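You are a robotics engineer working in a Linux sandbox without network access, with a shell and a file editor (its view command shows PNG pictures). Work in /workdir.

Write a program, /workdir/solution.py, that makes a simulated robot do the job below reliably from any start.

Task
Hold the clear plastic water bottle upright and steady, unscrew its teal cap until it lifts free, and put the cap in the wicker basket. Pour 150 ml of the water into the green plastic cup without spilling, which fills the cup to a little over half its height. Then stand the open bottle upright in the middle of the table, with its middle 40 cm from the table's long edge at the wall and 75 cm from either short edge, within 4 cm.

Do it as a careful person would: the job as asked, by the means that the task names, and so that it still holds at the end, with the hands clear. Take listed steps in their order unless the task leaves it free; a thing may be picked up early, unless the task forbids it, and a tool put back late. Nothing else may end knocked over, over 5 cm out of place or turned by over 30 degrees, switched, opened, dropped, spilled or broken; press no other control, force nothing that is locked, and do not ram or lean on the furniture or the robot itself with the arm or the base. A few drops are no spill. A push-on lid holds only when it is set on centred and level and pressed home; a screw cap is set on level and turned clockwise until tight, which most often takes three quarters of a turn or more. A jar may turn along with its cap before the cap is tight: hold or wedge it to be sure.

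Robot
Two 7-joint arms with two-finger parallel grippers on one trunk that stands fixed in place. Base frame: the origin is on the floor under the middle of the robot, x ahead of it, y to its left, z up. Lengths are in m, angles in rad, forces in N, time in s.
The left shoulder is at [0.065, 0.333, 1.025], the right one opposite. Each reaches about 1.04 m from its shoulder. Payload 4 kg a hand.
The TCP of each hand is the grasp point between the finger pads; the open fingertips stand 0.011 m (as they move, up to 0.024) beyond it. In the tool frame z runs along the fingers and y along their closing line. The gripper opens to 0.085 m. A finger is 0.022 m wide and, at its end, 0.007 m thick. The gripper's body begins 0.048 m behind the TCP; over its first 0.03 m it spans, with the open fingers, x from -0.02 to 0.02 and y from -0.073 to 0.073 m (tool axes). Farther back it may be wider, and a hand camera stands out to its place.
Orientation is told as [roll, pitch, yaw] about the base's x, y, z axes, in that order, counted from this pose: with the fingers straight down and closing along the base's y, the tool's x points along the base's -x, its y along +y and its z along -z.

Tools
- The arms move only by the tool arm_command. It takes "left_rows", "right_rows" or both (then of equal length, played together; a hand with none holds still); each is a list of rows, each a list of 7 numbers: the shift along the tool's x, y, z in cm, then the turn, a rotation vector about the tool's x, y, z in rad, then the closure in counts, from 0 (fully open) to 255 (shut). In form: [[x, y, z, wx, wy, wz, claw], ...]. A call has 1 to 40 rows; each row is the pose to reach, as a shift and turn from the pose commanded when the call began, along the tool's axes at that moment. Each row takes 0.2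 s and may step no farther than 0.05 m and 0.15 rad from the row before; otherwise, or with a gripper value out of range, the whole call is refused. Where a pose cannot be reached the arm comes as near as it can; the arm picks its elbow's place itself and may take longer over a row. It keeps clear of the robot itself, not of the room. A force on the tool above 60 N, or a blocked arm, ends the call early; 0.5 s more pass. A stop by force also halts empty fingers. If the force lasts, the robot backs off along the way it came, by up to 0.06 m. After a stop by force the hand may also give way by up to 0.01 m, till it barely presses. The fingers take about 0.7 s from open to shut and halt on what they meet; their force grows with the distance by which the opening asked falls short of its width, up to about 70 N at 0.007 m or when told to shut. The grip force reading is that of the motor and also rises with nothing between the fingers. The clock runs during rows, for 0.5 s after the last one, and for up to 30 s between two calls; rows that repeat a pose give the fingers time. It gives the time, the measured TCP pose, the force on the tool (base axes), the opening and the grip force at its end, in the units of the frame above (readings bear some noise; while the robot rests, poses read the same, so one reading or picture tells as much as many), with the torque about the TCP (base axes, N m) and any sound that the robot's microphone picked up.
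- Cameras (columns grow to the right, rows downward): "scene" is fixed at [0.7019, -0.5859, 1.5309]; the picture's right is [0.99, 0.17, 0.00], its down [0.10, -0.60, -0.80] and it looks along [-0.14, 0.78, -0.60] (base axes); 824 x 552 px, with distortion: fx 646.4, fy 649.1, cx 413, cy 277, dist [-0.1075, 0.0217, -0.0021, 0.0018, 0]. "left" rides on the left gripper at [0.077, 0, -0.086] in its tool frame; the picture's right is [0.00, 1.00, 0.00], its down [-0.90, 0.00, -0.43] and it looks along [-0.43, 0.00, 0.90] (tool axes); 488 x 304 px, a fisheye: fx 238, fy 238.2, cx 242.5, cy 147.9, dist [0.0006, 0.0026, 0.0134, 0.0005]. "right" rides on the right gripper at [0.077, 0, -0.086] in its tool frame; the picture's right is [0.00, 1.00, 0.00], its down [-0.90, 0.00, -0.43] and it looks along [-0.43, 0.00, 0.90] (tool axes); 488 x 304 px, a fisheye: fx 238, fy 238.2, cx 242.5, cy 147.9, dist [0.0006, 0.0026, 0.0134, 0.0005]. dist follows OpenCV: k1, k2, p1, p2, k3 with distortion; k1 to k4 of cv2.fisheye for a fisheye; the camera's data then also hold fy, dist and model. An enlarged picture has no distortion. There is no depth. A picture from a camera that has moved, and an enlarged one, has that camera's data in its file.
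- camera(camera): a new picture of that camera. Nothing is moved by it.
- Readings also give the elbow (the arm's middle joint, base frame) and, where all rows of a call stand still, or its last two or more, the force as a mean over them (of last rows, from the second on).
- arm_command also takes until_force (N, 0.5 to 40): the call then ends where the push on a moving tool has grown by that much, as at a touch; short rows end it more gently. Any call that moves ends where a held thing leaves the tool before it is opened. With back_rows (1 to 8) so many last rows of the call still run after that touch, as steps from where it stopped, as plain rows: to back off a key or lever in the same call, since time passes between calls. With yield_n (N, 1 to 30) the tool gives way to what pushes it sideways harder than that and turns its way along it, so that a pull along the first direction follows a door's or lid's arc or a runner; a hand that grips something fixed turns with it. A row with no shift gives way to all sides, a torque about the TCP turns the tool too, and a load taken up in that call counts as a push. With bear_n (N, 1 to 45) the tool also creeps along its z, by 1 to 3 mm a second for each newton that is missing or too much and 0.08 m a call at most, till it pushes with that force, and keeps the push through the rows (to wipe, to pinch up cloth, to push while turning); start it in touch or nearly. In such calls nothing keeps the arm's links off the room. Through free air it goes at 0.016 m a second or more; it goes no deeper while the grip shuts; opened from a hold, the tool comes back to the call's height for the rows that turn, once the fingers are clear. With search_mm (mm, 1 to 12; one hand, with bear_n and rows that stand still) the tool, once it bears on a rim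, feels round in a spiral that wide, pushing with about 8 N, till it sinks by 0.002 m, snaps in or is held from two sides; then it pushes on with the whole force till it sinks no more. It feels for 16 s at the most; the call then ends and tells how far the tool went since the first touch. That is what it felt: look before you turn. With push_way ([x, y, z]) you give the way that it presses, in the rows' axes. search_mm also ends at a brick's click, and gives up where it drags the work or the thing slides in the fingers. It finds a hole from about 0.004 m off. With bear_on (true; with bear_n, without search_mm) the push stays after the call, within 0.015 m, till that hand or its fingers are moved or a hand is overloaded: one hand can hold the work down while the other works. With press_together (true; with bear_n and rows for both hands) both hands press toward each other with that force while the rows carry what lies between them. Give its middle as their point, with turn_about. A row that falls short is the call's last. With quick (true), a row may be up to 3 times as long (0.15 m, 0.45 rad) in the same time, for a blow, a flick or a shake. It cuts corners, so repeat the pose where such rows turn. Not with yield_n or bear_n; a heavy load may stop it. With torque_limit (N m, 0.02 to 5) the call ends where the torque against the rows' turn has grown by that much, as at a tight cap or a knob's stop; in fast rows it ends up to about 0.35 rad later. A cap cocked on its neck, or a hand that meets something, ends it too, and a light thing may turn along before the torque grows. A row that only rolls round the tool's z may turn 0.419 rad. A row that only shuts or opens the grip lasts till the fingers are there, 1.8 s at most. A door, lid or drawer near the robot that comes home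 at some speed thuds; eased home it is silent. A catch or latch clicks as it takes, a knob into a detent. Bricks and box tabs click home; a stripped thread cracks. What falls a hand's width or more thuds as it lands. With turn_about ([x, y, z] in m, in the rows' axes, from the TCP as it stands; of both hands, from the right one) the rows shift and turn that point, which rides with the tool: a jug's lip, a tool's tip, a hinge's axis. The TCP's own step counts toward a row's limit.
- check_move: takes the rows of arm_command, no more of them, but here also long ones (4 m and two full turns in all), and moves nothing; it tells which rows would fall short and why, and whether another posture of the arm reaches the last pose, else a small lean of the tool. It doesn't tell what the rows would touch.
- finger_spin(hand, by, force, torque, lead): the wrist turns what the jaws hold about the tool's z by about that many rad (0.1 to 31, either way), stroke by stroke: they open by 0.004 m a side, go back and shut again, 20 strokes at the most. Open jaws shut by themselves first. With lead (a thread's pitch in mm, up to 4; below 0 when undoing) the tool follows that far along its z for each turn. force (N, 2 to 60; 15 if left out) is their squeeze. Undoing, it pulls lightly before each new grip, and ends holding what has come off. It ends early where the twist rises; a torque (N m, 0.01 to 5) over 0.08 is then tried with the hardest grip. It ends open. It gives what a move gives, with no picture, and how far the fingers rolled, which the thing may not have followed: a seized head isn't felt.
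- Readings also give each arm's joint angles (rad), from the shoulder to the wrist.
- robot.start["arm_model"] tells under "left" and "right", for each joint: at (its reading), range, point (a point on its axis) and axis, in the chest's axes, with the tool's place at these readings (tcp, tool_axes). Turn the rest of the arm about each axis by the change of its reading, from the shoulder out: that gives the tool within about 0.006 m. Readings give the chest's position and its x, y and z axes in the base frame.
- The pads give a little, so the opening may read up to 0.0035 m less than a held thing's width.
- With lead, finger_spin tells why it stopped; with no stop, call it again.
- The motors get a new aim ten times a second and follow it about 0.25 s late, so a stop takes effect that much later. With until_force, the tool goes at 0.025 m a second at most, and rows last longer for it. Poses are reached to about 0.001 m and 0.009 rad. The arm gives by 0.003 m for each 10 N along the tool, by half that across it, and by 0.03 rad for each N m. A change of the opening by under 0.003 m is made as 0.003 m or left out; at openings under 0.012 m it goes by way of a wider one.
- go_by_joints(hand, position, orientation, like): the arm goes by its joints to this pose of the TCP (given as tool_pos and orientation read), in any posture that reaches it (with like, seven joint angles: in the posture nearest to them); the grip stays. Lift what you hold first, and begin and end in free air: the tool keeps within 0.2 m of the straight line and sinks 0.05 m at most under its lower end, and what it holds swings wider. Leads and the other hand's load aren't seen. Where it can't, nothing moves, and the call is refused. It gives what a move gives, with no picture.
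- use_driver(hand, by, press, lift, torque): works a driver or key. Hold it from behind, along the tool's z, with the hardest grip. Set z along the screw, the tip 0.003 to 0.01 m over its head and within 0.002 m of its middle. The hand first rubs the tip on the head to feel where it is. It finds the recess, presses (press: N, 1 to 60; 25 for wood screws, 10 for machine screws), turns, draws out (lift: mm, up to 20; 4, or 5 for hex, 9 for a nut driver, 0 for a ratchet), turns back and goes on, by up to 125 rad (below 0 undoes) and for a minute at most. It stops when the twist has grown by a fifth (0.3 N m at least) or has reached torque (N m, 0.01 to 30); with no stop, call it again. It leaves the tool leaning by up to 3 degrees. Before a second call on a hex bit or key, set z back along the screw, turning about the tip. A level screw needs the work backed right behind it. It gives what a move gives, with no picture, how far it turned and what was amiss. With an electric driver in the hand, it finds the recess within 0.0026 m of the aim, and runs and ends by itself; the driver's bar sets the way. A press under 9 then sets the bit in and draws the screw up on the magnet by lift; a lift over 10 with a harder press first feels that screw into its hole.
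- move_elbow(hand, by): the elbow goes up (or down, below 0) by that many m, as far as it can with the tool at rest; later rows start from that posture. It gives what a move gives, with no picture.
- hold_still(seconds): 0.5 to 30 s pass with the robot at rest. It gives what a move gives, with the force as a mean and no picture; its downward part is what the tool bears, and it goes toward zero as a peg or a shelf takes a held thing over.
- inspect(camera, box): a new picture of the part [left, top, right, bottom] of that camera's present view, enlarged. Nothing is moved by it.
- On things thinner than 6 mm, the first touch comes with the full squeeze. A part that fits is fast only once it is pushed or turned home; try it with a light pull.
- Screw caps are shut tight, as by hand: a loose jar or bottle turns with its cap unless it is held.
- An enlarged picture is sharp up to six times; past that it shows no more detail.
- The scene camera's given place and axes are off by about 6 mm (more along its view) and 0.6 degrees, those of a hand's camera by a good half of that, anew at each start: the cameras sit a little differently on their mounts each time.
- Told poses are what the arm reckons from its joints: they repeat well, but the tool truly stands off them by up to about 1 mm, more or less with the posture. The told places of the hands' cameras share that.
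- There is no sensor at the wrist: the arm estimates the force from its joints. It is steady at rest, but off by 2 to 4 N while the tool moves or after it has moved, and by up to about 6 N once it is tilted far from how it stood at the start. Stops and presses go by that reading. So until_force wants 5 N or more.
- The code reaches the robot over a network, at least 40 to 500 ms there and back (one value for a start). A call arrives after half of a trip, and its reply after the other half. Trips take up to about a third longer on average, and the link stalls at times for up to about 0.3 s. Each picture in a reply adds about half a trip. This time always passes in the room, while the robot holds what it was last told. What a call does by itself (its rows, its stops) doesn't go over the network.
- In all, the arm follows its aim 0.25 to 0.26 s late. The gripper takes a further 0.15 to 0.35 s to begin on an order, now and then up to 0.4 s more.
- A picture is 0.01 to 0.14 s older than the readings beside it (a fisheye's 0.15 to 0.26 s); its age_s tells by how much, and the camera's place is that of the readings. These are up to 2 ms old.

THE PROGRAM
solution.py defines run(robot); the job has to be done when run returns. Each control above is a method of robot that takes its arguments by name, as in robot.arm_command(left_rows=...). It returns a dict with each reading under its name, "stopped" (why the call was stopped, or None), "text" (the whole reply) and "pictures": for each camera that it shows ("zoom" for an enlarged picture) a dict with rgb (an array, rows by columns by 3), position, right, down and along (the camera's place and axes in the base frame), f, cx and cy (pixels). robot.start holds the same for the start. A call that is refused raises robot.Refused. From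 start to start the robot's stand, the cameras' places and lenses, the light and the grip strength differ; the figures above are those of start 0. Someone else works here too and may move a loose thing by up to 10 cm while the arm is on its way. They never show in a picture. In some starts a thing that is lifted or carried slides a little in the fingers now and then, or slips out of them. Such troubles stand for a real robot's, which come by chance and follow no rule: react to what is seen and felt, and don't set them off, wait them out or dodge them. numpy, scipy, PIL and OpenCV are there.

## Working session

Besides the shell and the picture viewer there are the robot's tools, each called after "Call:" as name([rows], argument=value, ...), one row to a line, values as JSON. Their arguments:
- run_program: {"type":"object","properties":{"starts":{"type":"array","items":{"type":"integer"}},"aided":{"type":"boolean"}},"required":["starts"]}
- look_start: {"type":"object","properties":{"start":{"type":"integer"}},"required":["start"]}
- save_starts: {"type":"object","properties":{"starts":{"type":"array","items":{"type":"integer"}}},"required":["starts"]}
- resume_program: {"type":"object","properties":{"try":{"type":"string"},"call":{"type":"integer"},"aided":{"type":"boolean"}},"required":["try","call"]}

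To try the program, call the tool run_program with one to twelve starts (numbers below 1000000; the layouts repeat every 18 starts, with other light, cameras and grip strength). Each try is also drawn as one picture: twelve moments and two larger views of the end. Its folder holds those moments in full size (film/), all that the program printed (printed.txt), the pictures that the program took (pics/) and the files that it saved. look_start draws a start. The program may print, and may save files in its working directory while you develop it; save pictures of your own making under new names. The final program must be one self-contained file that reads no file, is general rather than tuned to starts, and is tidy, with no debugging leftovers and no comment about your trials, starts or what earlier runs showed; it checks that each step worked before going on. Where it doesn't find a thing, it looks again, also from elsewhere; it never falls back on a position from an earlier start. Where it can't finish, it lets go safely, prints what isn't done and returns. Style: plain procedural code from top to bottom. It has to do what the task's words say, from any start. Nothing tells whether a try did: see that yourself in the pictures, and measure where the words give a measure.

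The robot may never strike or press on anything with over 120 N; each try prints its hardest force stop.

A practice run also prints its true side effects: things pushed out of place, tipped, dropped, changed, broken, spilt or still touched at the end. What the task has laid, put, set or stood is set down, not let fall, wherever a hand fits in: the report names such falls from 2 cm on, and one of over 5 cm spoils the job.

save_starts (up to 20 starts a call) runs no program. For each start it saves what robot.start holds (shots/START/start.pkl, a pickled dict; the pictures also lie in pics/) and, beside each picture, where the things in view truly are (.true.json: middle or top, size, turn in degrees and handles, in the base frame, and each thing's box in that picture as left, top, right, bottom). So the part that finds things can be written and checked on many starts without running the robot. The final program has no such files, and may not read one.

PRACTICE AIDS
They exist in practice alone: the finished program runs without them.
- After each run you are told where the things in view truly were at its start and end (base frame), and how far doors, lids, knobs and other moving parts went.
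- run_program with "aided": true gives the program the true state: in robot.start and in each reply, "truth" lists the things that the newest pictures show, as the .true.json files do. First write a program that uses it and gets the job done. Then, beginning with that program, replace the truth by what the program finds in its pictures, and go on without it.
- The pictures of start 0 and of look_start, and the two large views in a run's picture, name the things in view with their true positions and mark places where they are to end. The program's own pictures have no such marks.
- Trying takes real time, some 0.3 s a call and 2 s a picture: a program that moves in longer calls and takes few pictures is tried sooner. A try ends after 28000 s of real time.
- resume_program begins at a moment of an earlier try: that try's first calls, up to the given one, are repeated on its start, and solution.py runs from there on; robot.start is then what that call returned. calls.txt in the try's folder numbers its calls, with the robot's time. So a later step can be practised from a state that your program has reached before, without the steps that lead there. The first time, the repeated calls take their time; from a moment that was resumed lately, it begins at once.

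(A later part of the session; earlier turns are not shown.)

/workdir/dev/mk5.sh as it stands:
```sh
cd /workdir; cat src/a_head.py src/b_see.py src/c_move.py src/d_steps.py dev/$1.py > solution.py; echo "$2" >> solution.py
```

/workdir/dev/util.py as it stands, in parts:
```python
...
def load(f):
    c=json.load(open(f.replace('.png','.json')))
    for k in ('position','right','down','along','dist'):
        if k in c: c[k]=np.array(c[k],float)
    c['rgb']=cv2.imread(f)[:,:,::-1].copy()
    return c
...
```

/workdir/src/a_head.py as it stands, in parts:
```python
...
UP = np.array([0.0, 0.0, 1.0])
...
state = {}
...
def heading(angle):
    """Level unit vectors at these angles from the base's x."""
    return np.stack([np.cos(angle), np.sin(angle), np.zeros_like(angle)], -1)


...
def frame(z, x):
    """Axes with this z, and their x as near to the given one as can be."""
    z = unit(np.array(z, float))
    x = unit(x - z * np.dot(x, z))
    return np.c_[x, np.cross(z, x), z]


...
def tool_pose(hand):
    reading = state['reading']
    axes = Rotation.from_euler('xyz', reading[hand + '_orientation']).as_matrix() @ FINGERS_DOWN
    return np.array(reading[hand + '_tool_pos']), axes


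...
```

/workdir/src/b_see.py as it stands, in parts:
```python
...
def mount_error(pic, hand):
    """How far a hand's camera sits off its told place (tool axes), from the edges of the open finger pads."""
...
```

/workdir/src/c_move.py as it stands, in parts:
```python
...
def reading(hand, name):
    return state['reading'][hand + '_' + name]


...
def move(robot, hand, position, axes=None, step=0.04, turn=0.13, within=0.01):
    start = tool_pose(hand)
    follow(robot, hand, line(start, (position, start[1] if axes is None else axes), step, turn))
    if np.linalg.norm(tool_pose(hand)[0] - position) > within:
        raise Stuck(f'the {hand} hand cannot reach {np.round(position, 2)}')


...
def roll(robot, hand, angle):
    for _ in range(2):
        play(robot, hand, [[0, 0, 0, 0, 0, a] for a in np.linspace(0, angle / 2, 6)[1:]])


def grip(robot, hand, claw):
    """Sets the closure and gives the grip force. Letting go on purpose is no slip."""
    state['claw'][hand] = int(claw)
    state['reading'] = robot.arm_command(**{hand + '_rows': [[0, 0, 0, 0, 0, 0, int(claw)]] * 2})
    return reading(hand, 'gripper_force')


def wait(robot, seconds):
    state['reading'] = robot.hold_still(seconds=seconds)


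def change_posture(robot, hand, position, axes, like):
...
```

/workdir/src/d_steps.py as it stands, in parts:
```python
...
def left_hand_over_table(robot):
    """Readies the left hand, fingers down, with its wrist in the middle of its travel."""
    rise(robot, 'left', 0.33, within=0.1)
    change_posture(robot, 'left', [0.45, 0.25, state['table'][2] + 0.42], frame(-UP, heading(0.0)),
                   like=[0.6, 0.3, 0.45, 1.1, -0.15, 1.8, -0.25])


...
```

View /tmp/a.png

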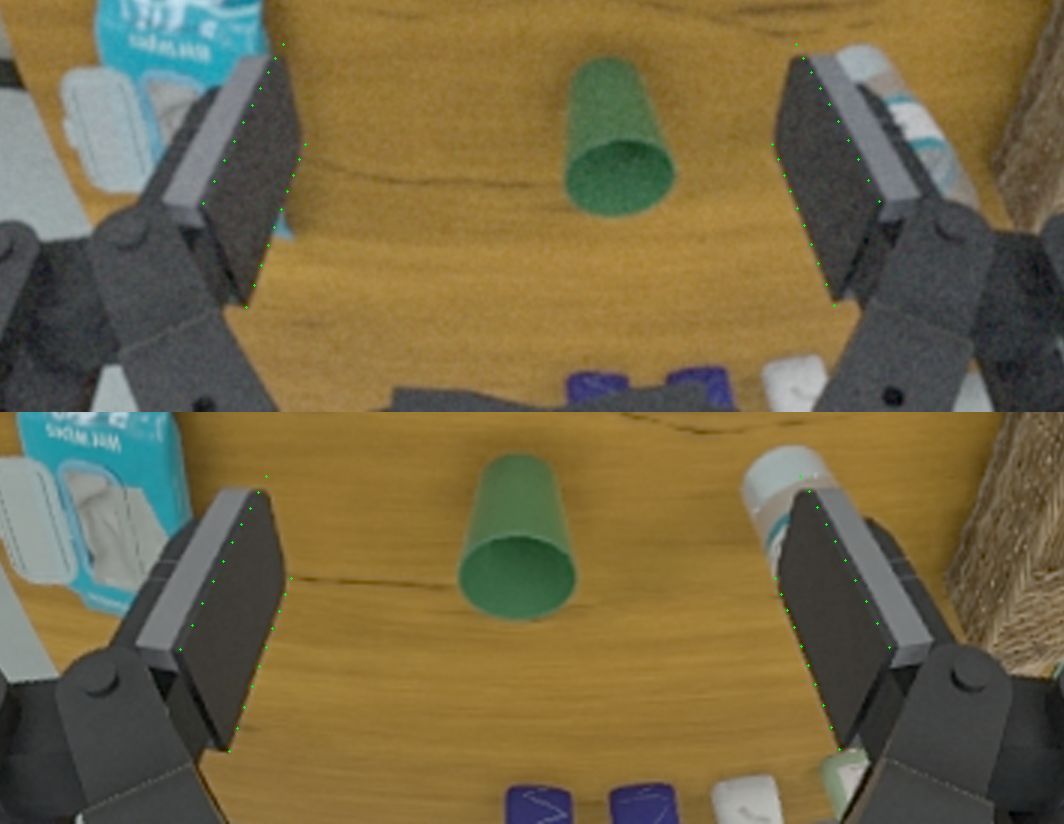

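```bash
cd /workdir; cat > dev/tm2.py <<'EOF'
import sys,glob,pickle,numpy as np
np.set_printoptions(precision=1,suppress=True,linewidth=200)
src=''.join(open('/workdir/src/'+f).read() for f in ('a_head.py','b_see.py','c_move.py','d_steps.py')); exec(src)
for d in sys.argv[1:]:
  print(d); seen=set()
  for f in sorted(glob.glob(d+'/d_*.pkl')):
    D=pickle.load(open(f,'rb')); state.clear(); state.update(D['state']); state['reading']=D['reading']
    pic=D['args'][0]; n=f.split('/')[-1][2:5]
    if pic.get('model')!='fisheye' or n in seen: continue
    seen.add(n)
    hand=min(('left','right'),key=lambda h:np.linalg.norm(tool_pose(h)[0]-pic['position']))
    if D['reading'][hand+'_gripper_width']<0.084: continue
    tcp,axes=tool_pose(hand)
    if 'mount_error' not in f: pic=dict(pic,position=pic['position']-axes@state['mount'][hand])
    e=mount_error(pic,hand)
    R=np.array([pic['right'],pic['down'],pic['along']])@axes
    print(' ',n,hand,'told',1000*axes.T@(pic['position']-tcp),np.round(R[2],3).tolist(),'err tool',None if e is None else 1000*e,'base',None if e is None else 1000*axes@e, 'age',pic.get('age_s'))
EOF
python3 dev/tm2.py runs/019_start12 runs/019_start14 runs/019_start16 runs/019_start18
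```

```text
runs/019_start12
  001 left told [ 76.7   1.  -86.6] [-0.431, 0.001, 0.902] err tool [0.2 0.  2.5] base [-0.2  0.  -2.5] age 0.243
  002 right told [ 76.1   1.5 -86.6] [-0.43, -0.0, 0.903] err tool [-2.  -3.4  3.1] base [ 2.  -3.4 -3.1] age 0.245
  004 left told [ 77.4  -0.9 -85.9] [-0.43, -0.0, 0.903] err tool [-0.6  2.   2. ] base [ 1.2 -2.  -1.7] age 0.253
  009 right told [ 77.2  -1.3 -85.5] [-0.43, -0.001, 0.903] err tool [-2.6 -0.6  2. ] base [ 1.7  1.1 -2.6] age 0.229
  011 right told [ 77.7  -1.1 -85.6] [-0.432, -0.001, 0.902] err tool [-3.2 -0.6  2.2] base [ 2.   1.2 -3.2] age 0.245
  014 right told [ 77.   -1.3 -85.4] [-0.431, -0.002, 0.902] err tool [-2.6 -0.4  2. ] base [ 1.8  0.9 -2.6] age 0.235
runs/019_start14
  001 left told [ 76.7  -1.  -86.4] [-0.429, 0.001, 0.903] err tool [2.2 1.2 3.6] base [-2.2  1.2 -3.6] age 0.206
  002 right told [ 76.8  -1.5 -86.5] [-0.43, 0.001, 0.903] err tool [-2.6  0.6  9. ] base [ 2.6  0.6 -9. ] age 0.212
  004 left told [ 77.1   0.9 -86.4] [-0.43, -0.001, 0.903] err tool [ 2.  -0.4  3.6] base [ 4.1  0.4 -0.7] age 0.228
  009 right told [ 77.2   1.5 -86.1] [-0.431, -0.002, 0.902] err tool [-2.8 -1.8  8.7] base [ 7.9  4.  -2.8] age 0.214
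  011 right told [ 77.2   1.8 -86.7] [-0.431, -0.004, 0.902] err tool [-3.  -2.   9.2] base [ 8.4  4.3 -3. ] age 0.236
  014 right told [ 77.6   1.2 -86.7] [-0.431, -0.001, 0.902] err tool [-3.2 -1.4  9.5] base [ 8.8  3.8 -3.2] age 0.222
  021 right told [ 77.    1.7 -86.3] [-0.43, -0.0, 0.903] err tool [-2.8 -2.4  9. ] base [ 8.   4.6 -2.8] age 0.225
  054 left told [ 76.9   1.  -86.5] [-0.431, 0.0, 0.903] err tool [ 2.8 -0.8  2.8] base [ 2.8  0.8 -2.8] age 0.203
  061 left told [ 76.8   0.6 -86.2] [-0.431, 0.001, 0.903] err tool [ 3.  -0.4  2.5] base [ 2.6  2.4 -1.6] age 0.228
  126 right told [ 76.6   1.7 -86. ] [-0.433, -0.001, 0.902] err tool [-2.4 -2.4  8.7] base [ 7.8  4.6 -2.4] age 0.206
runs/019_start16
  001 left told [ 76.9  -1.  -86.2] [-0.43, 0.0, 0.903] err tool [-3.4 -0.8  7. ] base [ 3.4 -0.8 -7. ] age 0.166
  002 right told [ 76.8  -1.3 -86.1] [-0.43, 0.0, 0.903] err tool [ 2.4  4.4 -0.3] base [-2.4  4.4  0.3] age 0.19
  004 left told [ 77.1   0.6 -86.7] [-0.43, 0.001, 0.903] err tool [-3.2 -2.6  7.3] base [ 3.7  2.6 -7. ] age 0.168
  009 right told [ 77.3   0.7 -86.5] [-0.431, 0.005, 0.902] err tool [ 2.4  2.  -0.3] base [ 0.3 -2.   2.4] age 0.171
  011 right told [ 76.9   1.4 -86.7] [-0.43, -0.001, 0.903] err tool [ 2.6  2.  -0. ] base [ 0.5 -1.9  2.6] age 0.174
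  014 right told [ 77.2   1.2 -86.6] [-0.431, 0.001, 0.902] err tool [2.2 2.2 0.3] base [ 0.8 -2.1  2.2] age 0.187
  021 right told [ 77.3   1.1 -86.6] [-0.431, 0.0, 0.902] err tool [ 2.4  2.  -0.3] base [ 0.3 -2.   2.4] age 0.182
  054 left told [ 77.    0.8 -86.5] [-0.43, -0.0, 0.903] err tool [-3.  -2.6  6.4] base [-3.   2.6 -6.5] age 0.192
  061 left told [ 76.    0.3 -86.1] [-0.431, -0.001, 0.902] err tool [-1.8 -2.   6.2] base [ 1.  -1.  -6.6] age 0.172
  132 right told [ 77.    1.5 -86.7] [-0.43, -0.001, 0.903] err tool [2.2 2.  0.3] base [ 0.8 -1.9  2.2] age 0.189
runs/019_start18
  001 left told [ 75.8  -0.4 -86.6] [-0.43, 0.0, 0.903] err tool [-1.4  1.8 12.3] base [  1.4   1.8 -12.3] age 0.198
  002 right told [ 75.3  -0.6 -86.3] [-0.431, -0.0, 0.902] err tool [ 4.   2.2 -1.1] base [-4.   2.2  1.1] age 0.226
  004 left told [ 77.5   0.2 -85.5] [-0.431, -0.0, 0.902] err tool [-3.   1.  11.5] base [ 7.1 -0.9 -9.5] age 0.183
  009 right told [ 77.5   0.9 -84.8] [-0.433, -0.0, 0.901] err tool [ 2.   0.8 -2.5] base [-2.2 -1.4  2. ] age 0.219
  011 right told [ 77.9   0.7 -85.1] [-0.433, -0.001, 0.901] err tool [ 1.8  1.2 -2.5] base [-2.1 -1.8  1.8] age 0.231
  014 right told [ 77.4   0.8 -84.6] [-0.433, -0.001, 0.902] err tool [ 2.2  1.  -3.1] base [-2.7 -1.8  2.2] age 0.243
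  021 right told [ 77.1   0.8 -85.3] [-0.43, 0.001, 0.903] err tool [ 2.4  0.8 -2.5] base [-2.2 -1.4  2.4] age 0.22
```

```bash
cd /workdir; cat > dev/x16.py <<'EOF'

def run(robot):
    T = {t['name']: t for t in robot.start['truth']}
    b = np.array(T['water bottle']['centre']); b[2] = 0.79
    state.update(claw={'left': 0, 'right': 0}, mount={}, table=np.array([0.85, 0.1, 0.79]), reading=robot.start)
    along = heading(0.28); axes = frame(along, UP)
    left_hand_over_table(robot)
    move(robot, 'left', tool_pose('left')[0] + [0, 0.1, 0.05], within=0.2)
    change_posture(robot, 'right', [0.49, 0.0, 0.79 + 0.37], frame(heading(0.2), UP), like=[0.6, 0.4, -0.4, 2.4, -0.6, -1.4, 0.3])
    move(robot, 'right', b - 0.09 * along + 0.3 * UP, axes)
    move(robot, 'right', b - 0.09 * along + 0.1 * UP, axes)
    move(robot, 'right', b + 0.1 * UP, axes, step=0.015)
    def bottle():
        return [x for x in state['reading']['truth'] if x['name'] == 'water bottle'][0]
    def flag():
        r = state['reading']
        return ('CRACK' if 'crack' in r['text'] else '') + ('S' if r['stopped'] else '')
    def st():
        r = state['reading']; p, R = tool_pose('right')
        return f"{r['right_gripper_width'] * 1000 - 60:.1f}/{r['right_gripper_force']:.0f}" + flag()
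    def inr():
        p, R = tool_pose('right'); t = bottle()
        return f"{st()} {np.round(1000 * R.T @ (np.array(t['centre']) - p)).astype(int).tolist()} t{t['tilt']}"
    def cmd(rows, hand='left', **k):
        state['reading'] = robot.arm_command(**{hand + '_rows': [[*r, state['claw'][hand]] for r in rows]}, **k)
    grip(robot, 'right', 68); o = [st()]
    if EASE: grip(robot, 'right', EASE); o.append(st())
    print('grip', o)
    o = []
    for i in range(3):
        cmd([[x, 0, 0, 0, 0, 0] for x in np.linspace(1, 20, 10)], 'right'); o.append(inr())
        cmd([[0, 0, 0, 0, 0, -x] for x in np.linspace(0.07, 1.65, 24)], 'right'); o.append(inr())
        cmd([[0, 0, 0, 0, 0, x] for x in np.linspace(0.07, 1.65, 24)], 'right')
        cmd([[-x, 0, 0, 0, 0, 0] for x in np.linspace(1, 20, 10)], 'right'); o.append(inr())
    print(' | '.join(o))
    move(robot, 'right', np.array([0.6, 0.12, 0.91]), step=0.02)
    move(robot, 'right', np.array([0.6, 0.12, 0.889]), step=0.01)
    foot = np.r_[bottle()['centre'][:2], 0.79]
    move(robot, 'left', foot + 0.3 * UP, within=0.03)
    roll(robot, 'left', -2)
    a = frame(-UP, tool_pose('left')[1][:, 0])
    grip(robot, 'left', 100)
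    move(robot, 'left', foot + 0.266 * UP, a, step=0.02)
    move(robot, 'left', foot + 0.246 * UP, a, step=0.005)
    grip(robot, 'left', 255); m0 = reading('left', 'moment')[2]
    o = []
    for i in range(22):
        cmd([[0, 0, 0, 0, 0, x] for x in (0.04, 0.08, 0.12, 0.16)]); o.append(f"{st()}:{reading('left', 'moment')[2] - m0:.2f}")
    print(' '.join(o), bottle()['yaw'])
    o = []
    cmd([[0] * 6] * 6, bear_n=PRESS)
    for i in range(10):
        cmd([[0, 0, 0, 0, 0, -x] for x in (0.03, 0.06, 0.09)], bear_n=PRESS); o.append(f"{st()}:{reading('left', 'moment')[2] - m0:.2f}/F{reading('left', 'ft_force')[2]:.0f}/y{bottle()['yaw']:.0f}")
    print(' '.join(o))
    wait(robot, 1); print(st(), state['reading']['text'][-900:])
EOF
sh dev/mk5.sh x16 "EASE=0; PRESS=40"
```

```text
(no output)
```

Call:
run_program(starts=[15,12,18,2,1], aided=true)

```text
start 15: the program crashed; ended at 81 s after 20 calls; force stops 0; side effects: water bottle is still touched; picture: runs/051_start15/film.png
truly, at the start (base frame, m): water bottle middle [0.62, 0.07, 0.906], turned -90.0 degrees; plastic cup middle [0.62, -0.13, 0.84], turned -90.0 degrees; wooden table top [0.8, 0.1, 0.79], turned -90.0 degrees; bottle cap middle [0.62, 0.07, 1.018], turned -90.0 degrees; wicker basket middle [0.6, 0.35, 0.845], turned 0.0 degrees
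truly, at the end (base frame, m): water bottle middle [0.593, 0.119, 0.907], turned -89.0 degrees; plastic cup middle [0.62, -0.13, 0.84], turned -90.0 degrees; wooden table top [0.8, 0.1, 0.79], turned -90.0 degrees; bottle cap middle [0.593, 0.119, 1.019], turned -89.0 degrees; wicker basket middle [0.6, 0.35, 0.845], turned 0.0 degrees; nail brush middle [0.9, 0.42, 0.807], turned -20.0 degrees
grip ['3.6/7']
3.6/7 [11, 0, -1] t2 | 3.6/8 [11, 1, -1] t95 | 3.6/6 [11, 0, -1] t2 | 3.6/6 [11, 0, 0] t1 | 3.6/7 [11, 0, -1] t94 | 3.6/7 [11, 0, -1] t0 | 3.6/7 [5, 1, -1] t2 | 3.6/8 [3, 0, -1] t94 | 3.2/6 [7, 0, -4] t0
Traceback (most recent call last):
  File "solution.py", line 889, in run
    move(robot, 'right', np.array([0.6, 0.12, 0.91]), step=0.02)
    ~~~~^^^^^^^^^^^^^^^^^^^^^^^^^^^^^^^^^^^^^^^^^^^^^^^^^^^^^^^^
  File "solution.py", line 356, in move
    raise Stuck(f'the {hand} hand cannot reach {np.round(position, 2)}')
<run_path>.Stuck: the right hand cannot reach [0.6  0.12 0.91]

start 12: the program ran to its end; ended at 159 s after 62 calls; force stops 0; side effects: water bottle broken; water bottle is still touched; water bottle/cap is still touched; picture: runs/051_start12/film.png
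truly, at the start (base frame, m): water bottle middle [0.67, 0.07, 0.906], turned -90.0 degrees; plastic cup middle [0.67, -0.13, 0.84], turned -90.0 degrees; wooden table top [0.85, 0.1, 0.79], turned -90.0 degrees; bottle cap middle [0.67, 0.07, 1.018], turned -90.0 degrees; wicker basket middle [0.65, 0.35, 0.845], turned 0.0 degrees
truly, at the end (base frame, m): water bottle middle [0.6, 0.115, 0.906], turned 120.0 degrees; plastic cup middle [0.67, -0.13, 0.84], turned -90.0 degrees; wooden table top [0.85, 0.1, 0.79], turned -90.0 degrees; bottle cap middle [0.6, 0.115, 1.018], turned 120.0 degrees; wicker basket middle [0.65, 0.35, 0.845], turned 0.0 degrees
grip ['3.7/8']
3.7/7 [16, 1, 0] t0 | 3.7/8 [17, -1, 0] t94 | 3.7/6 [17, 1, 0] t0 | 3.2/7 [16, 1, 1] t0 | 3.7/7 [16, -1, 0] t94 | 3.2/7 [16, 1, 0] t0 | 3.2/7 [16, 1, 1] t0 | 3.7/8 [17, -1, 1] t95 | 3.2/6 [17, 1, 0] t0
4.0/11:0.66 4.5/13:0.57 3.7/9:0.30 3.7/9S:0.18 4.5/12:0.57 4.0/11:0.26 3.2/7:0.17 4.0/12:0.32 4.5/12:0.39 3.7/7S:0.25 4.0/10:0.59 4.0/16:0.49 3.7/13:0.34 4.0/0CRACKS:-0.02 4.0/0:0.03 4.0/0:0.07 4.0/0:-0.05 1.6/0:0.08 2.4/9:0.32 2.1/6S:0.37 3.2/12:0.60 4.5/9:0.29 73.0
2.4/1:-0.12/F26/y77 2.4/1:-0.32/F38/y81 2.4/1:-0.28/F39/y86 2.4/2:-0.34/F40/y90 2.4/1:-0.22/F39/y95 2.4/1:-0.21/F42/y100 2.4/1:-0.36/F40/y104 2.4/2:-0.38/F40/y110 2.4/2:-0.30/F38/y115 2.4/1:-0.48/F41/y120
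2.4/1 time_s: 158.6
left_tool_pos: [0.6006, 0.1154, 1.0356]
left_orientation: [0.012, 0.035, 2.564]
left_ft_force: [-0.8, 1.8, 40.9]
left_mean force: [-0.73, 1.77, 40.83]
left_moment: [-0.34, 0.19, -0.33]
left_gripper_width: 0.0321
left_gripper_force: 66.7
left_joint angles: [0.415, 0.66, 0.112, 0.953, -0.089, 1.503, 0.257]
left_elbow: [0.2989, 0.231, 1.357]
right_tool_pos: [0.6025, 0.1186, 0.8886]
right_orientation: [-2.906, 1.558, 0.473]
right_ft_force: [5.4, -4.6, -0.7]
right_mean force: [5.45, -4.75, -0.67]
right_moment: [0.16, 0.0, 0.17]
right_gripper_width: 0.0624
right_gripper_force: 1.2
right_joint angles: [0.89, 1.171, -0.152, 1.782, -0.702, -1.525, 0.229]
right_elbow: [0.3079, -0.0318, 1.189]
chest position: [-0.0007, -0.0001, 1.0248]
chest axes: [[1.0, 0.0, 0.0007], [0.0, 1.0, 0.0002], [-0.0007, -0.0002, 1.0]]

start 18: the program ran to its end; ended at 147 s after 62 calls; force stops 0; side effects: water bottle is still touched; water bottle/cap is still touched; picture: runs/051_start18/film.png
truly, at the start (base frame, m): water bottle middle [0.67, 0.12, 0.906], turned -90.0 degrees; plastic cup middle [0.67, -0.08, 0.84], turned -90.0 degrees; wooden table top [0.85, 0.15, 0.79], turned -90.0 degrees; bottle cap middle [0.67, 0.12, 1.018], turned -90.0 degrees
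truly, at the end (base frame, m): water bottle middle [0.598, 0.115, 0.907], turned 92.0 degrees; plastic cup middle [0.67, -0.08, 0.84], turned -90.0 degrees; wooden table top [0.85, 0.15, 0.79], turned -90.0 degrees; bottle cap middle [0.598, 0.116, 1.019], turned 134.0 degrees; wicker basket middle [0.65, 0.4, 0.845], turned 0.0 degrees
grip ['3.6/8']
3.2/7 [16, 1, -1] t0 | 3.6/9 [13, 1, 0] t95 | 3.2/7 [16, 1, 0] t0 | 3.2/8 [16, 1, -1] t0 | 3.6/8 [14, 1, 0] t95 | 3.2/8 [17, 1, 0] t0 | 3.2/8 [16, 1, 0] t0 | 3.6/8 [14, 1, 0] t95 | 3.2/7 [17, 1, 0] t0
4.0/12:0.53 4.4/14:0.44 3.6/9:0.03 3.6/11:0.57 4.0/13:0.45 3.2/14:0.21 3.6/10S:0.53 4.0/14:0.64 3.6/17:0.17 3.2/8:0.00 3.6/11S:0.42 4.0/14:0.44 4.0/13:0.20 3.2/8S:0.31 4.0/12:0.66 4.0/14:0.40 3.2/9:0.08 3.2/9S:0.59 4.0/13:0.48 4.0/13:0.34 3.2/8:0.11 3.6/10S:0.55 84.0
3.2/7:-0.43/F38/y87 3.6/10:-0.84/F40/y91 3.6/11:-1.02/F40/y92 3.6/11:-0.73/F42/y92 3.6/10:-0.56/F40/y92 3.6/10:-0.43/F40/y92 3.6/10:-0.21/F41/y92 3.6/11:-0.09/F41/y92 3.6/10:-0.10/F40/y92 3.6/10:-0.13/F40/y92
3.6/10 time_s: 147.3
left_tool_pos: [0.5988, 0.1168, 1.0365]
left_orientation: [0.011, 0.017, 2.782]
left_ft_force: [-5.9, -0.8, 40.0]
left_mean force: [-5.97, -0.75, 40.02]
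left_moment: [0.37, 0.35, -0.13]
left_gripper_width: 0.032
left_gripper_force: 76.3
left_joint angles: [0.449, 0.668, 0.183, 0.937, -0.126, 1.529, 0.059]
left_elbow: [0.2981, 0.222, 1.355]
right_tool_pos: [0.6044, 0.1177, 0.8895]
right_orientation: [-2.037, 1.571, 1.32]
right_ft_force: [8.2, -4.1, -1.8]
right_mean force: [8.15, -4.04, -1.76]
right_moment: [0.11, -0.02, 0.32]
right_gripper_width: 0.0636
right_gripper_force: 10.1
right_joint angles: [0.895, 1.164, -0.155, 1.77, -0.733, -1.508, 0.248]
right_elbow: [0.3061, -0.0322, 1.192]
chest position: [-0.0008, -0.0003, 1.0249]
chest axes: [[1.0, 0.0, 0.0008], [0.0, 1.0, 0.0002], [-0.0008, -0.0002, 1.0]]

start 2: the program ran to its end; ended at 136 s after 62 calls; force stops 0; side effects: water bottle is still touched; water bottle/cap is still touched; picture: runs/051_start2/film.png
truly, at the start (base frame, m): water bottle middle [0.67, 0.07, 0.906], turned -90.0 degrees; plastic cup middle [0.67, -0.13, 0.84], turned -90.0 degrees; wooden table top [0.85, 0.1, 0.79], turned -90.0 degrees; bottle cap middle [0.67, 0.07, 1.018], turned -90.0 degrees; wicker basket middle [0.65, 0.35, 0.845], turned 0.0 degrees
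truly, at the end (base frame, m): water bottle middle [0.599, 0.115, 0.907], turned 96.0 degrees; plastic cup middle [0.67, -0.13, 0.84], turned -90.0 degrees; wooden table top [0.85, 0.1, 0.79], turned -90.0 degrees; bottle cap middle [0.6, 0.115, 1.019], turned 128.0 degrees; wicker basket middle [0.65, 0.35, 0.845], turned 0.0 degrees
grip ['3.2/7']
3.2/7 [16, -1, 0] t0 | 3.5/8 [16, 0, 0] t95 | 3.2/7 [17, 0, 0] t0 | 3.2/7 [16, -1, 0] t0 | 3.5/9 [16, 0, 0] t94 | 3.2/8 [17, 0, 0] t0 | 3.2/7 [16, -1, 0] t0 | 3.5/8 [16, 0, 0] t95 | 3.2/7 [17, 0, 0] t0
3.9/12:0.49 4.5/15:0.39 3.5/9S:0.09 3.5/10:0.43 4.5/14:0.42 3.9/11:0.17 3.5/8S:0.39 3.9/12:0.34 3.9/13:0.23 3.2/7:0.12 3.5/9S:0.33 3.9/13:0.33 3.9/13:0.17 3.2/7:0.12 3.5/10S:0.40 3.9/13:0.46 3.9/12:0.34 3.2/7S:0.31 3.9/12:0.28 3.9/13:0.25 3.5/8S:0.08 3.5/10:0.49 82.0
3.5/10:-0.46/F41/y85 3.2/8S:-0.23/F4/y89 3.5/10:-0.81/F24/y92 3.5/11:-0.82/F39/y94 3.9/12:-0.78/F42/y96 3.9/12:-0.80/F41/y97 3.9/13:-0.57/F39/y97 3.9/11:-0.48/F40/y97 3.9/12:-0.32/F39/y97 3.9/12:-0.18/F42/y97
3.9/12 time_s: 135.9
left_tool_pos: [0.5983, 0.1164, 1.036]
left_orientation: [0.011, 0.037, 2.688]
left_ft_force: [-7.5, 1.1, 41.8]
left_mean force: [-7.53, 1.17, 41.75]
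left_moment: [0.1, -0.13, -0.07]
left_gripper_width: 0.0319
left_gripper_force: 77.8
left_joint angles: [0.431, 0.649, 0.14, 0.972, -0.101, 1.491, 0.14]
left_elbow: [0.294, 0.2281, 1.3598]
right_tool_pos: [0.6051, 0.116, 0.8889]
right_orientation: [2.634, 1.566, -0.283]
right_ft_force: [2.2, -5.3, 0.3]
right_mean force: [2.27, -5.19, 0.32]
right_moment: [-0.01, 0.05, 0.57]
right_gripper_width: 0.0639
right_gripper_force: 12.0
right_joint angles: [0.887, 1.168, -0.157, 1.777, -0.716, -1.518, 0.243]
right_elbow: [0.3081, -0.034, 1.1911]
chest position: [-0.0008, 0.0, 1.0247]
chest axes: [[1.0, 0.0, 0.0009], [0.0, 1.0, 0.0002], [-0.0009, -0.0002, 1.0]]

start 1: the program ran to its end; ended at 144 s after 62 calls; force stops 0; side effects: water bottle is still touched; water bottle/cap is still touched; picture: runs/051_start1/film.png
truly, at the start (base frame, m): water bottle middle [0.62, 0.07, 0.906], turned -90.0 degrees; plastic cup middle [0.62, -0.13, 0.84], turned -90.0 degrees; wooden table top [0.8, 0.1, 0.79], turned -90.0 degrees; bottle cap middle [0.62, 0.07, 1.018], turned -90.0 degrees; wicker basket middle [0.6, 0.35, 0.845], turned 0.0 degrees
truly, at the end (base frame, m): water bottle middle [0.602, 0.118, 0.907], turned 79.0 degrees; plastic cup middle [0.62, -0.13, 0.84], turned -90.0 degrees; wooden table top [0.8, 0.1, 0.79], turned -90.0 degrees; bottle cap middle [0.602, 0.118, 1.019], turned 123.0 degrees; wicker basket middle [0.6, 0.35, 0.845], turned 0.0 degrees; nail brush middle [0.9, 0.42, 0.807], turned -20.0 degrees
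grip ['3.6/7']
3.6/7 [16, -1, 1] t0 | 3.6/7 [16, -1, 1] t94 | 3.6/6 [16, 0, 1] t0 | 3.6/7 [16, 0, 0] t0 | 3.6/8 [16, 0, 0] t94 | 3.6/7 [16, 0, 1] t0 | 3.6/6 [16, 0, 0] t0 | 3.6/8 [16, 0, 1] t94 | 3.6/7 [17, 0, 0] t0
4.4/11:0.58 4.4/12:0.51 3.6/9:0.17 4.0/9:0.50 4.4/12:0.47 4.0/10:0.27 3.6/8:0.48 4.4/12:0.39 4.4/11:0.41 3.6/7:0.40 4.4/11:0.50 4.4/12:0.55 3.6/8S:0.10 4.0/10:0.54 4.4/12:0.43 4.0/9:0.28 3.6/8S:0.48 4.4/11:0.60 4.4/11:0.39 3.6/7:0.16 4.0/10:0.43 4.4/12:0.48 74.0
4.4/13:-0.76/F38/y75 4.4/12:-0.81/F41/y76 4.4/12:-0.74/F41/y79 4.4/12:-0.69/F42/y79 4.4/12:-0.57/F39/y80 4.4/12:-0.39/F39/y79 4.4/11:-0.17/F41/y79 4.4/12:-0.17/F41/y79 4.4/12:-0.16/F41/y79 4.4/12:-0.07/F40/y79
4.4/12 time_s: 144.0
left_tool_pos: [0.6016, 0.1182, 1.0361]
left_orientation: [-0.002, 0.03, 2.583]
left_ft_force: [-5.8, 0.6, 40.1]
left_mean force: [-5.75, 0.68, 39.94]
left_moment: [0.11, 0.29, -0.15]
left_gripper_width: 0.0318
left_gripper_force: 59.9
left_joint angles: [0.445, 0.663, 0.175, 0.948, -0.113, 1.51, 0.255]
left_elbow: [0.2971, 0.2231, 1.3559]
right_tool_pos: [0.6019, 0.1177, 0.889]
right_orientation: [0.44, 1.569, -2.436]
right_ft_force: [8.0, 2.2, 1.0]
right_mean force: [7.85, 2.39, 1.01]
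right_moment: [-0.14, -0.28, 0.24]
right_gripper_width: 0.0644
right_gripper_force: 11.8
right_joint angles: [0.901, 1.152, -0.117, 1.812, -0.682, -1.494, 0.197]
right_elbow: [0.3031, -0.032, 1.196]
chest position: [-0.0007, -0.0001, 1.0247]
chest axes: [[1.0, 0.0, 0.0008], [0.0, 1.0, 0.0001], [-0.0008, -0.0001, 1.0]]
```

```bash
cd /workdir; sed -i "s/for i in range(3):/for i in range(1):/; s/; print(st(), state\['reading'\]\['text'\]\[-900:\])//; s/np.array(\[0.6, 0.12, 0.91\]), step=0.02)/np.array([0.6, 0.12, 0.915]), step=0.02, within=0.1)/" dev/x16.py; sh dev/mk5.sh x16 "EASE=64; PRESS=40"
```

```text
(no output)
```

Call:
run_program(starts=[15,12,18,2,1,3,4,6], aided=true)

```text
start 15: the program ran to its end; ended at 114 s after 55 calls; force stops 0; side effects: water bottle is still touched; water bottle/cap is still touched; picture: runs/052_start15/film.png
truly, at the start (base frame, m): water bottle middle [0.62, 0.07, 0.906], turned -90.0 degrees; plastic cup middle [0.62, -0.13, 0.84], turned -90.0 degrees; wooden table top [0.8, 0.1, 0.79], turned -90.0 degrees; bottle cap middle [0.62, 0.07, 1.018], turned -90.0 degrees; wicker basket middle [0.6, 0.35, 0.845], turned 0.0 degrees
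truly, at the end (base frame, m): water bottle middle [0.6, 0.117, 0.906], turned 78.0 degrees; plastic cup middle [0.62, -0.13, 0.84], turned -90.0 degrees; wooden table top [0.8, 0.1, 0.79], turned -90.0 degrees; bottle cap middle [0.6, 0.117, 1.019], turned 117.0 degrees; wicker basket middle [0.6, 0.35, 0.845], turned 0.0 degrees; nail brush middle [0.9, 0.42, 0.807], turned -20.0 degrees
grip ['3.6/7', '3.6/7']
3.6/7 [17, 0, 1] t0 | 3.6/8 [16, 0, 0] t95 | 3.6/7 [17, 0, 1] t0
4.0/10:0.52 4.4/13:0.79 4.0/9:0.40 4.0/9:0.78 4.4/12:0.75 4.0/10:0.34 3.6/8:0.79 4.4/12:0.59 4.4/11:0.59 3.6/6:0.49 4.4/11:0.56 4.4/11:0.60 3.6/7:0.28 4.0/10:0.49 4.4/12:0.58 4.0/10:0.28 4.0/8:0.56 4.4/12:0.63 4.0/11:0.42 3.6/7:0.68 4.4/12:0.73 4.4/12:0.64 70.0
4.4/12:-0.73/F40/y72 4.4/12:-0.56/F40/y76 4.4/12:-0.67/F40/y77 4.4/13:-0.86/F41/y79 4.4/12:-0.44/F40/y79 4.4/12:-0.43/F42/y79 4.4/12:-0.29/F40/y79 4.4/12:-0.05/F42/y79 4.4/12:-0.11/F40/y78 4.4/12:-0.06/F39/y78

start 12: the program ran to its end; ended at 124 s after 55 calls; force stops 0; side effects: water bottle is still touched; water bottle/cap is still touched; picture: runs/052_start12/film.png
truly, at the start (base frame, m): water bottle middle [0.67, 0.07, 0.906], turned -90.0 degrees; plastic cup middle [0.67, -0.13, 0.84], turned -90.0 degrees; wooden table top [0.85, 0.1, 0.79], turned -90.0 degrees; bottle cap middle [0.67, 0.07, 1.018], turned -90.0 degrees; wicker basket middle [0.65, 0.35, 0.845], turned 0.0 degrees
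truly, at the end (base frame, m): water bottle middle [0.6, 0.116, 0.906], turned 79.0 degrees; plastic cup middle [0.67, -0.13, 0.84], turned -90.0 degrees; wooden table top [0.85, 0.1, 0.79], turned -90.0 degrees; bottle cap middle [0.601, 0.117, 1.019], turned 118.0 degrees; wicker basket middle [0.65, 0.35, 0.845], turned 0.0 degrees
grip ['3.7/8', '3.7/7']
3.7/8 [16, 0, 1] t0 | 3.7/8 [16, -1, 1] t94 | 3.7/7 [17, 1, 1] t0
4.0/12:0.45 4.5/13:0.37 3.7/9:0.20 4.0/10:0.55 4.5/13:0.56 4.0/11:0.24 3.7/8:0.53 4.5/13:0.67 4.0/12:0.40 3.2/8:0.33 4.0/12:0.52 4.5/13:0.47 3.7/7:0.24 4.0/11:0.65 4.5/13:0.51 4.0/9:0.24 3.7/8:0.52 4.5/14:0.43 4.0/10:0.30 3.7/8:0.49 4.5/12:0.47 4.5/12:0.35 70.0
4.5/12:-0.65/F40/y73 4.5/13:-0.69/F39/y76 4.5/13:-0.71/F40/y79 4.5/13:-0.66/F41/y80 4.5/12:-0.84/F40/y80 4.5/13:-0.62/F39/y80 4.5/13:-0.29/F42/y80 4.5/13:-0.27/F41/y80 4.5/12:-0.15/F38/y80 4.5/12:-0.15/F41/y80

start 18: the program ran to its end; ended at 116 s after 55 calls; force stops 0; side effects: water bottle is still touched; water bottle/cap is still touched; picture: runs/052_start18/film.png
truly, at the start (base frame, m): water bottle middle [0.67, 0.12, 0.906], turned -90.0 degrees; plastic cup middle [0.67, -0.08, 0.84], turned -90.0 degrees; wooden table top [0.85, 0.15, 0.79], turned -90.0 degrees; bottle cap middle [0.67, 0.12, 1.018], turned -90.0 degrees
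truly, at the end (base frame, m): water bottle middle [0.6, 0.116, 0.906], turned 93.0 degrees; plastic cup middle [0.67, -0.08, 0.84], turned -90.0 degrees; wooden table top [0.85, 0.15, 0.79], turned -90.0 degrees; bottle cap middle [0.6, 0.116, 1.019], turned 118.0 degrees; wicker basket middle [0.65, 0.4, 0.845], turned 0.0 degrees
grip ['3.2/7', '3.2/7']
3.2/8 [15, 1, -1] t0 | 3.6/9 [14, 1, -1] t95 | 3.2/8 [16, 1, 0] t0
4.0/12:0.52 4.4/14:0.22 3.6/9:0.05 3.6/10:0.45 4.4/14:0.44 4.0/11:0.08 3.6/9:0.30 4.0/13:0.41 4.0/12:0.32 3.2/8:0.22 4.0/13:0.57 4.0/13:0.39 3.2/8:-0.01 4.0/11:0.29 4.4/15:0.45 4.0/10:0.08 3.6/10:0.53 4.4/15:0.47 4.0/12:0.28 3.6/9:0.56 4.0/14:0.26 4.0/14:0.05 70.0
4.4/14:-0.72/F39/y71 4.4/15:-0.79/F40/y75 4.4/14:-0.65/F42/y80 4.0/11:-0.53/F39/y85 3.6/9:-0.70/F40/y90 3.6/8:-0.83/F40/y92 3.6/9:-0.78/F39/y93 3.6/8:-0.74/F39/y93 3.6/9:-0.45/F40/y93 3.6/8:-0.36/F40/y93

start 2: the program ran to its end; ended at 107 s after 55 calls; force stops 0; side effects: water bottle is still touched; water bottle/cap is still touched; picture: runs/052_start2/film.png
truly, at the start (base frame, m): water bottle middle [0.67, 0.07, 0.906], turned -90.0 degrees; plastic cup middle [0.67, -0.13, 0.84], turned -90.0 degrees; wooden table top [0.85, 0.1, 0.79], turned -90.0 degrees; bottle cap middle [0.67, 0.07, 1.018], turned -90.0 degrees; wicker basket middle [0.65, 0.35, 0.845], turned 0.0 degrees
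truly, at the end (base frame, m): water bottle middle [0.6, 0.115, 0.907], turned 94.0 degrees; plastic cup middle [0.67, -0.13, 0.84], turned -90.0 degrees; wooden table top [0.85, 0.1, 0.79], turned -90.0 degrees; bottle cap middle [0.6, 0.115, 1.019], turned 118.0 degrees; wicker basket middle [0.65, 0.35, 0.845], turned 0.0 degrees
grip ['3.2/7', '3.2/8']
3.2/7 [16, -1, 0] t0 | 3.5/8 [16, 0, 0] t95 | 3.2/7 [16, -1, 1] t0
3.9/12:0.49 4.5/14:0.36 3.5/9:0.17 3.9/11:0.46 3.9/14:0.42 3.9/11:0.14 3.5/8:0.36 3.9/13:0.46 3.9/12:0.26 3.2/8:0.27 3.9/13:0.52 4.5/13:0.26 3.5/8:0.04 3.9/13:0.39 4.5/15:0.32 3.9/12:0.13 3.5/11:0.51 4.5/15:0.53 3.9/13:0.39 3.5/10:0.53 4.5/15:0.45 4.5/14:0.41 70.0
4.5/14:-0.67/F39/y72 4.5/14:-0.66/F40/y76 3.9/14:-0.54/F40/y82 3.9/11:-0.50/F40/y87 3.5/8:-0.40/F42/y92 3.5/10:-0.84/F36/y93 3.5/10:-0.75/F40/y94 3.5/10:-0.55/F42/y94 3.5/10:-0.47/F38/y94 3.5/10:-0.27/F41/y94

start 1: the program ran to its end; ended at 112 s after 55 calls; force stops 0; side effects: water bottle is still touched; water bottle/cap is still touched; picture: runs/052_start1/film.png
truly, at the start (base frame, m): water bottle middle [0.62, 0.07, 0.906], turned -90.0 degrees; plastic cup middle [0.62, -0.13, 0.84], turned -90.0 degrees; wooden table top [0.8, 0.1, 0.79], turned -90.0 degrees; bottle cap middle [0.62, 0.07, 1.018], turned -90.0 degrees; wicker basket middle [0.6, 0.35, 0.845], turned 0.0 degrees
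truly, at the end (base frame, m): water bottle middle [0.599, 0.117, 0.906], turned 75.0 degrees; plastic cup middle [0.62, -0.13, 0.84], turned -90.0 degrees; wooden table top [0.8, 0.1, 0.79], turned -90.0 degrees; bottle cap middle [0.6, 0.117, 1.019], turned 119.0 degrees; wicker basket middle [0.6, 0.35, 0.845], turned 0.0 degrees; nail brush middle [0.9, 0.42, 0.807], turned -20.0 degrees
grip ['3.6/7', '3.6/6']
3.6/6 [16, 0, -1] t0 | 3.6/7 [17, -1, 0] t95 | 3.6/7 [17, 0, -1] t0
4.0/11:0.41 4.4/12:0.31 3.6/8:0.11 4.0/10:0.33 4.4/12:0.39 4.0/10:0.10 3.6/7:0.39 4.4/12:0.42 4.0/11:0.32 3.6/6:0.32 4.4/11:0.43 4.4/12:0.39 3.6/7:0.16 4.0/10:0.50 4.4/12:0.38 4.0/8:0.10 4.0/9:0.43 4.4/13:0.45 4.0/10:0.21 3.6/7:0.35 4.4/11:0.57 4.4/11:0.43 70.0
4.4/12:-0.80/F38/y72 4.4/12:-0.85/F41/y74 4.4/12:-0.74/F39/y75 4.4/13:-0.81/F42/y76 4.4/12:-0.67/F40/y76 4.4/12:-0.37/F40/y75 4.4/13:-0.32/F41/y75 4.4/12:-0.14/F42/y75 4.4/12:-0.19/F41/y75 4.4/12:-0.14/F39/y75

start 3: the program ran to its end; ended at 115 s after 55 calls; force stops 0; side effects: water bottle is still touched; water bottle/cap is still touched; picture: runs/052_start3/film.png
truly, at the start (base frame, m): water bottle middle [0.67, 0.12, 0.906], turned -90.0 degrees; plastic cup middle [0.67, -0.08, 0.84], turned -90.0 degrees; wooden table top [0.85, 0.15, 0.79], turned -90.0 degrees; bottle cap middle [0.67, 0.12, 1.018], turned -90.0 degrees
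truly, at the end (base frame, m): water bottle middle [0.6, 0.117, 0.906], turned 76.0 degrees; plastic cup middle [0.67, -0.08, 0.84], turned -90.0 degrees; wooden table top [0.85, 0.15, 0.79], turned -90.0 degrees; bottle cap middle [0.601, 0.117, 1.019], turned 118.0 degrees; wicker basket middle [0.65, 0.4, 0.845], turned 0.0 degrees
grip ['3.6/8', '3.6/7']
3.6/8 [17, 0, 1] t0 | 3.6/8 [17, 0, 0] t94 | 3.6/7 [17, 0, 1] t0
4.0/11:0.50 4.4/12:0.37 3.6/7:0.21 4.0/10:0.38 4.4/12:0.36 4.0/9:0.07 3.6/8:0.36 4.4/13:0.40 4.4/11:0.30 3.6/7:0.22 4.4/11:0.33 4.4/12:0.18 3.6/7:-0.08 4.0/11:0.43 4.4/12:0.33 4.0/9:0.09 4.0/9:0.42 4.4/12:0.33 4.0/11:0.04 3.6/7:0.25 4.4/11:0.34 4.4/12:0.30 69.0
4.4/12:-0.83/F41/y72 4.4/12:-0.80/F38/y75 4.4/13:-0.97/F40/y76 4.4/13:-0.74/F41/y76 4.4/13:-0.69/F39/y77 4.4/13:-0.45/F39/y76 4.4/12:-0.43/F39/y76 4.4/13:-0.17/F40/y76 4.4/12:-0.19/F40/y76 4.4/12:-0.41/F41/y76

start 4: the program ran to its end; ended at 105 s after 55 calls; force stops 0; side effects: water bottle is still touched; water bottle/cap is still touched; picture: runs/052_start4/film.png
truly, at the start (base frame, m): water bottle middle [0.62, 0.07, 0.906], turned -90.0 degrees; plastic cup middle [0.62, -0.13, 0.84], turned -90.0 degrees; wooden table top [0.8, 0.1, 0.79], turned -90.0 degrees; bottle cap middle [0.62, 0.07, 1.018], turned -90.0 degrees; wicker basket middle [0.6, 0.35, 0.845], turned 0.0 degrees
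truly, at the end (base frame, m): water bottle middle [0.6, 0.118, 0.907], turned 72.0 degrees; plastic cup middle [0.62, -0.13, 0.84], turned -90.0 degrees; wooden table top [0.8, 0.1, 0.79], turned -90.0 degrees; bottle cap middle [0.6, 0.118, 1.019], turned 119.0 degrees; wicker basket middle [0.6, 0.35, 0.845], turned 0.0 degrees; nail brush middle [0.9, 0.42, 0.807], turned -20.0 degrees
grip ['3.7/7', '3.7/7']
3.7/7 [16, 0, -1] t0 | 3.7/8 [15, 0, 0] t95 | 3.3/7 [16, 0, -1] t0
4.0/11:0.47 4.4/13:0.49 3.7/9:0.29 4.0/10:0.69 4.4/13:0.44 4.0/11:0.40 3.7/8:0.43 4.4/13:0.53 4.0/11:0.35 3.3/7:0.34 4.0/12:0.54 4.4/12:0.38 3.7/8:0.20 4.0/10:0.65 4.4/14:0.39 4.0/9:0.18 3.7/9:0.55 4.4/13:0.54 4.0/11:0.19 3.7/8:0.39 4.4/14:0.49 4.4/13:0.33 70.0
4.4/14:-0.78/F39/y71 4.4/13:-0.79/F42/y72 4.4/13:-0.88/F40/y73 4.4/13:-0.56/F42/y73 4.4/13:-0.48/F40/y73 4.4/12:-0.32/F42/y73 4.4/13:-0.18/F39/y72 4.4/13:-0.05/F39/y72 4.4/12:-0.13/F39/y72 4.4/12:-0.12/F41/y72

start 6: the program ran to its end; ended at 104 s after 55 calls; force stops 0; side effects: water bottle is still touched; water bottle/cap is still touched; picture: runs/052_start6/film.png
truly, at the start (base frame, m): water bottle middle [0.67, 0.12, 0.906], turned -90.0 degrees; plastic cup middle [0.67, -0.08, 0.84], turned -90.0 degrees; wooden table top [0.85, 0.15, 0.79], turned -90.0 degrees; bottle cap middle [0.67, 0.12, 1.018], turned -90.0 degrees
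truly, at the end (base frame, m): water bottle middle [0.603, 0.119, 0.906], turned 96.0 degrees; plastic cup middle [0.67, -0.08, 0.84], turned -90.0 degrees; wooden table top [0.85, 0.15, 0.79], turned -90.0 degrees; bottle cap middle [0.603, 0.119, 1.019], turned 118.0 degrees; wicker basket middle [0.65, 0.4, 0.845], turned 0.0 degrees
grip ['3.7/7', '3.7/8']
3.7/6 [17, 0, 0] t0 | 3.7/8 [17, 0, 1] t95 | 3.7/7 [17, 0, 1] t0
4.0/11:0.75 4.5/12:0.52 3.7/9:0.37 4.0/10:0.60 4.5/12:0.58 4.0/10:0.64 3.7/8:0.65 4.5/12:0.61 4.0/11:0.41 3.7/7:0.52 4.5/12:0.30 4.5/12:0.45 3.7/7:0.23 4.0/11:0.65 4.5/12:0.84 4.0/9:0.26 4.0/9:0.73 4.5/13:0.68 4.0/10:0.28 3.7/9:0.57 4.5/12:0.75 4.5/11:0.37 69.0
4.5/12:-0.65/F40/y71 4.5/13:-0.57/F40/y75 4.5/13:-0.51/F40/y80 4.0/10:-0.11/F40/y86 3.7/7:-0.33/F39/y91 3.7/9:-0.65/F40/y94 4.0/9:-0.58/F39/y96 4.0/10:-0.45/F42/y96 4.0/9:-0.44/F40/y96 4.0/10:-0.27/F41/y96
```

```bash
cd /workdir; cat > dev/x17.py <<'EOF'

def run(robot):
    T = {t['name']: t for t in robot.start['truth']}
    b = np.array(T['water bottle']['centre']); b[2] = 0.79
    state.update(claw={'left': 0, 'right': 0}, mount={}, table=np.array([0.85, 0.1, 0.79]), reading=robot.start)
    along = heading(0.28); axes = frame(along, UP)
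    rng = np.random.default_rng(int(robot.start['right_tool_pos'][0] * 1e4))
    move(robot, 'left', tool_pose('left')[0] + [0, 0.2, 0.05], within=0.2)
    change_posture(robot, 'right', [0.49, 0.0, 0.79 + 0.37], frame(heading(0.2), UP), like=[0.6, 0.4, -0.4, 2.4, -0.6, -1.4, 0.3])
    move(robot, 'right', b - 0.09 * along + 0.3 * UP, axes)
    move(robot, 'right', b - 0.09 * along + 0.1 * UP, axes)
    move(robot, 'right', b + 0.1 * UP, axes, step=0.015)
    def go(c):
        cs = c if isinstance(c, list) else [c, c]
        state['claw']['right'] = cs[-1]
        r = state['reading'] = robot.arm_command(right_rows=[[0, 0, 0, 0, 0, 0, k] for i, k in enumerate(cs)])
        return r['right_gripper_width'] * 1000 - 60, r['right_gripper_force'], ('CRACK' if 'crack' in r['text'] else '') + ('S' if r['stopped'] else '')
    def bottle():
        return [x for x in state['reading']['truth'] if x['name'] == 'water bottle'][0]
    res = []
    for n in range(N):
        t = bottle(); flat = (t['yaw'] + 106 - 2) % 30 + 2
        dy, ds = rng.uniform(-1, 1) * YAW, rng.uniform(-1, 1) * SIDE
        move(robot, 'right', np.r_[t['centre'][:2], 0.89] + ds / 1000 * np.cross(UP, along), frame(heading(np.radians(flat + dy)), UP), step=0.015)
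        o = [go(c) for c in SEQ]
        o2 = go(0)
        if any(x[2] for x in o) or 'CRACK' in o2[2] or not 4.5 < o[-1][1] < 17:
            print('ANOMALY', n, f'yaw {dy:.1f} side {ds:.1f}', [f'{x[0]:.1f}/{x[1]:.0f}{x[2]}' for x in o], o2[2])
            if any('CRACK' in x[2] for x in o + [o2]) or go(68)[1] < 3: break
            go(0)
        else:
            res.append((dy, o[-1][1]))
    print(len(res), ' '.join(f'{d:.1f}:{f:.0f}' for d, f in sorted(res)))
EOF
sh dev/mk5.sh x17 "N=30; YAW=2; SIDE=1.2; SEQ=[68,64]"
```

```text
(no output)
```

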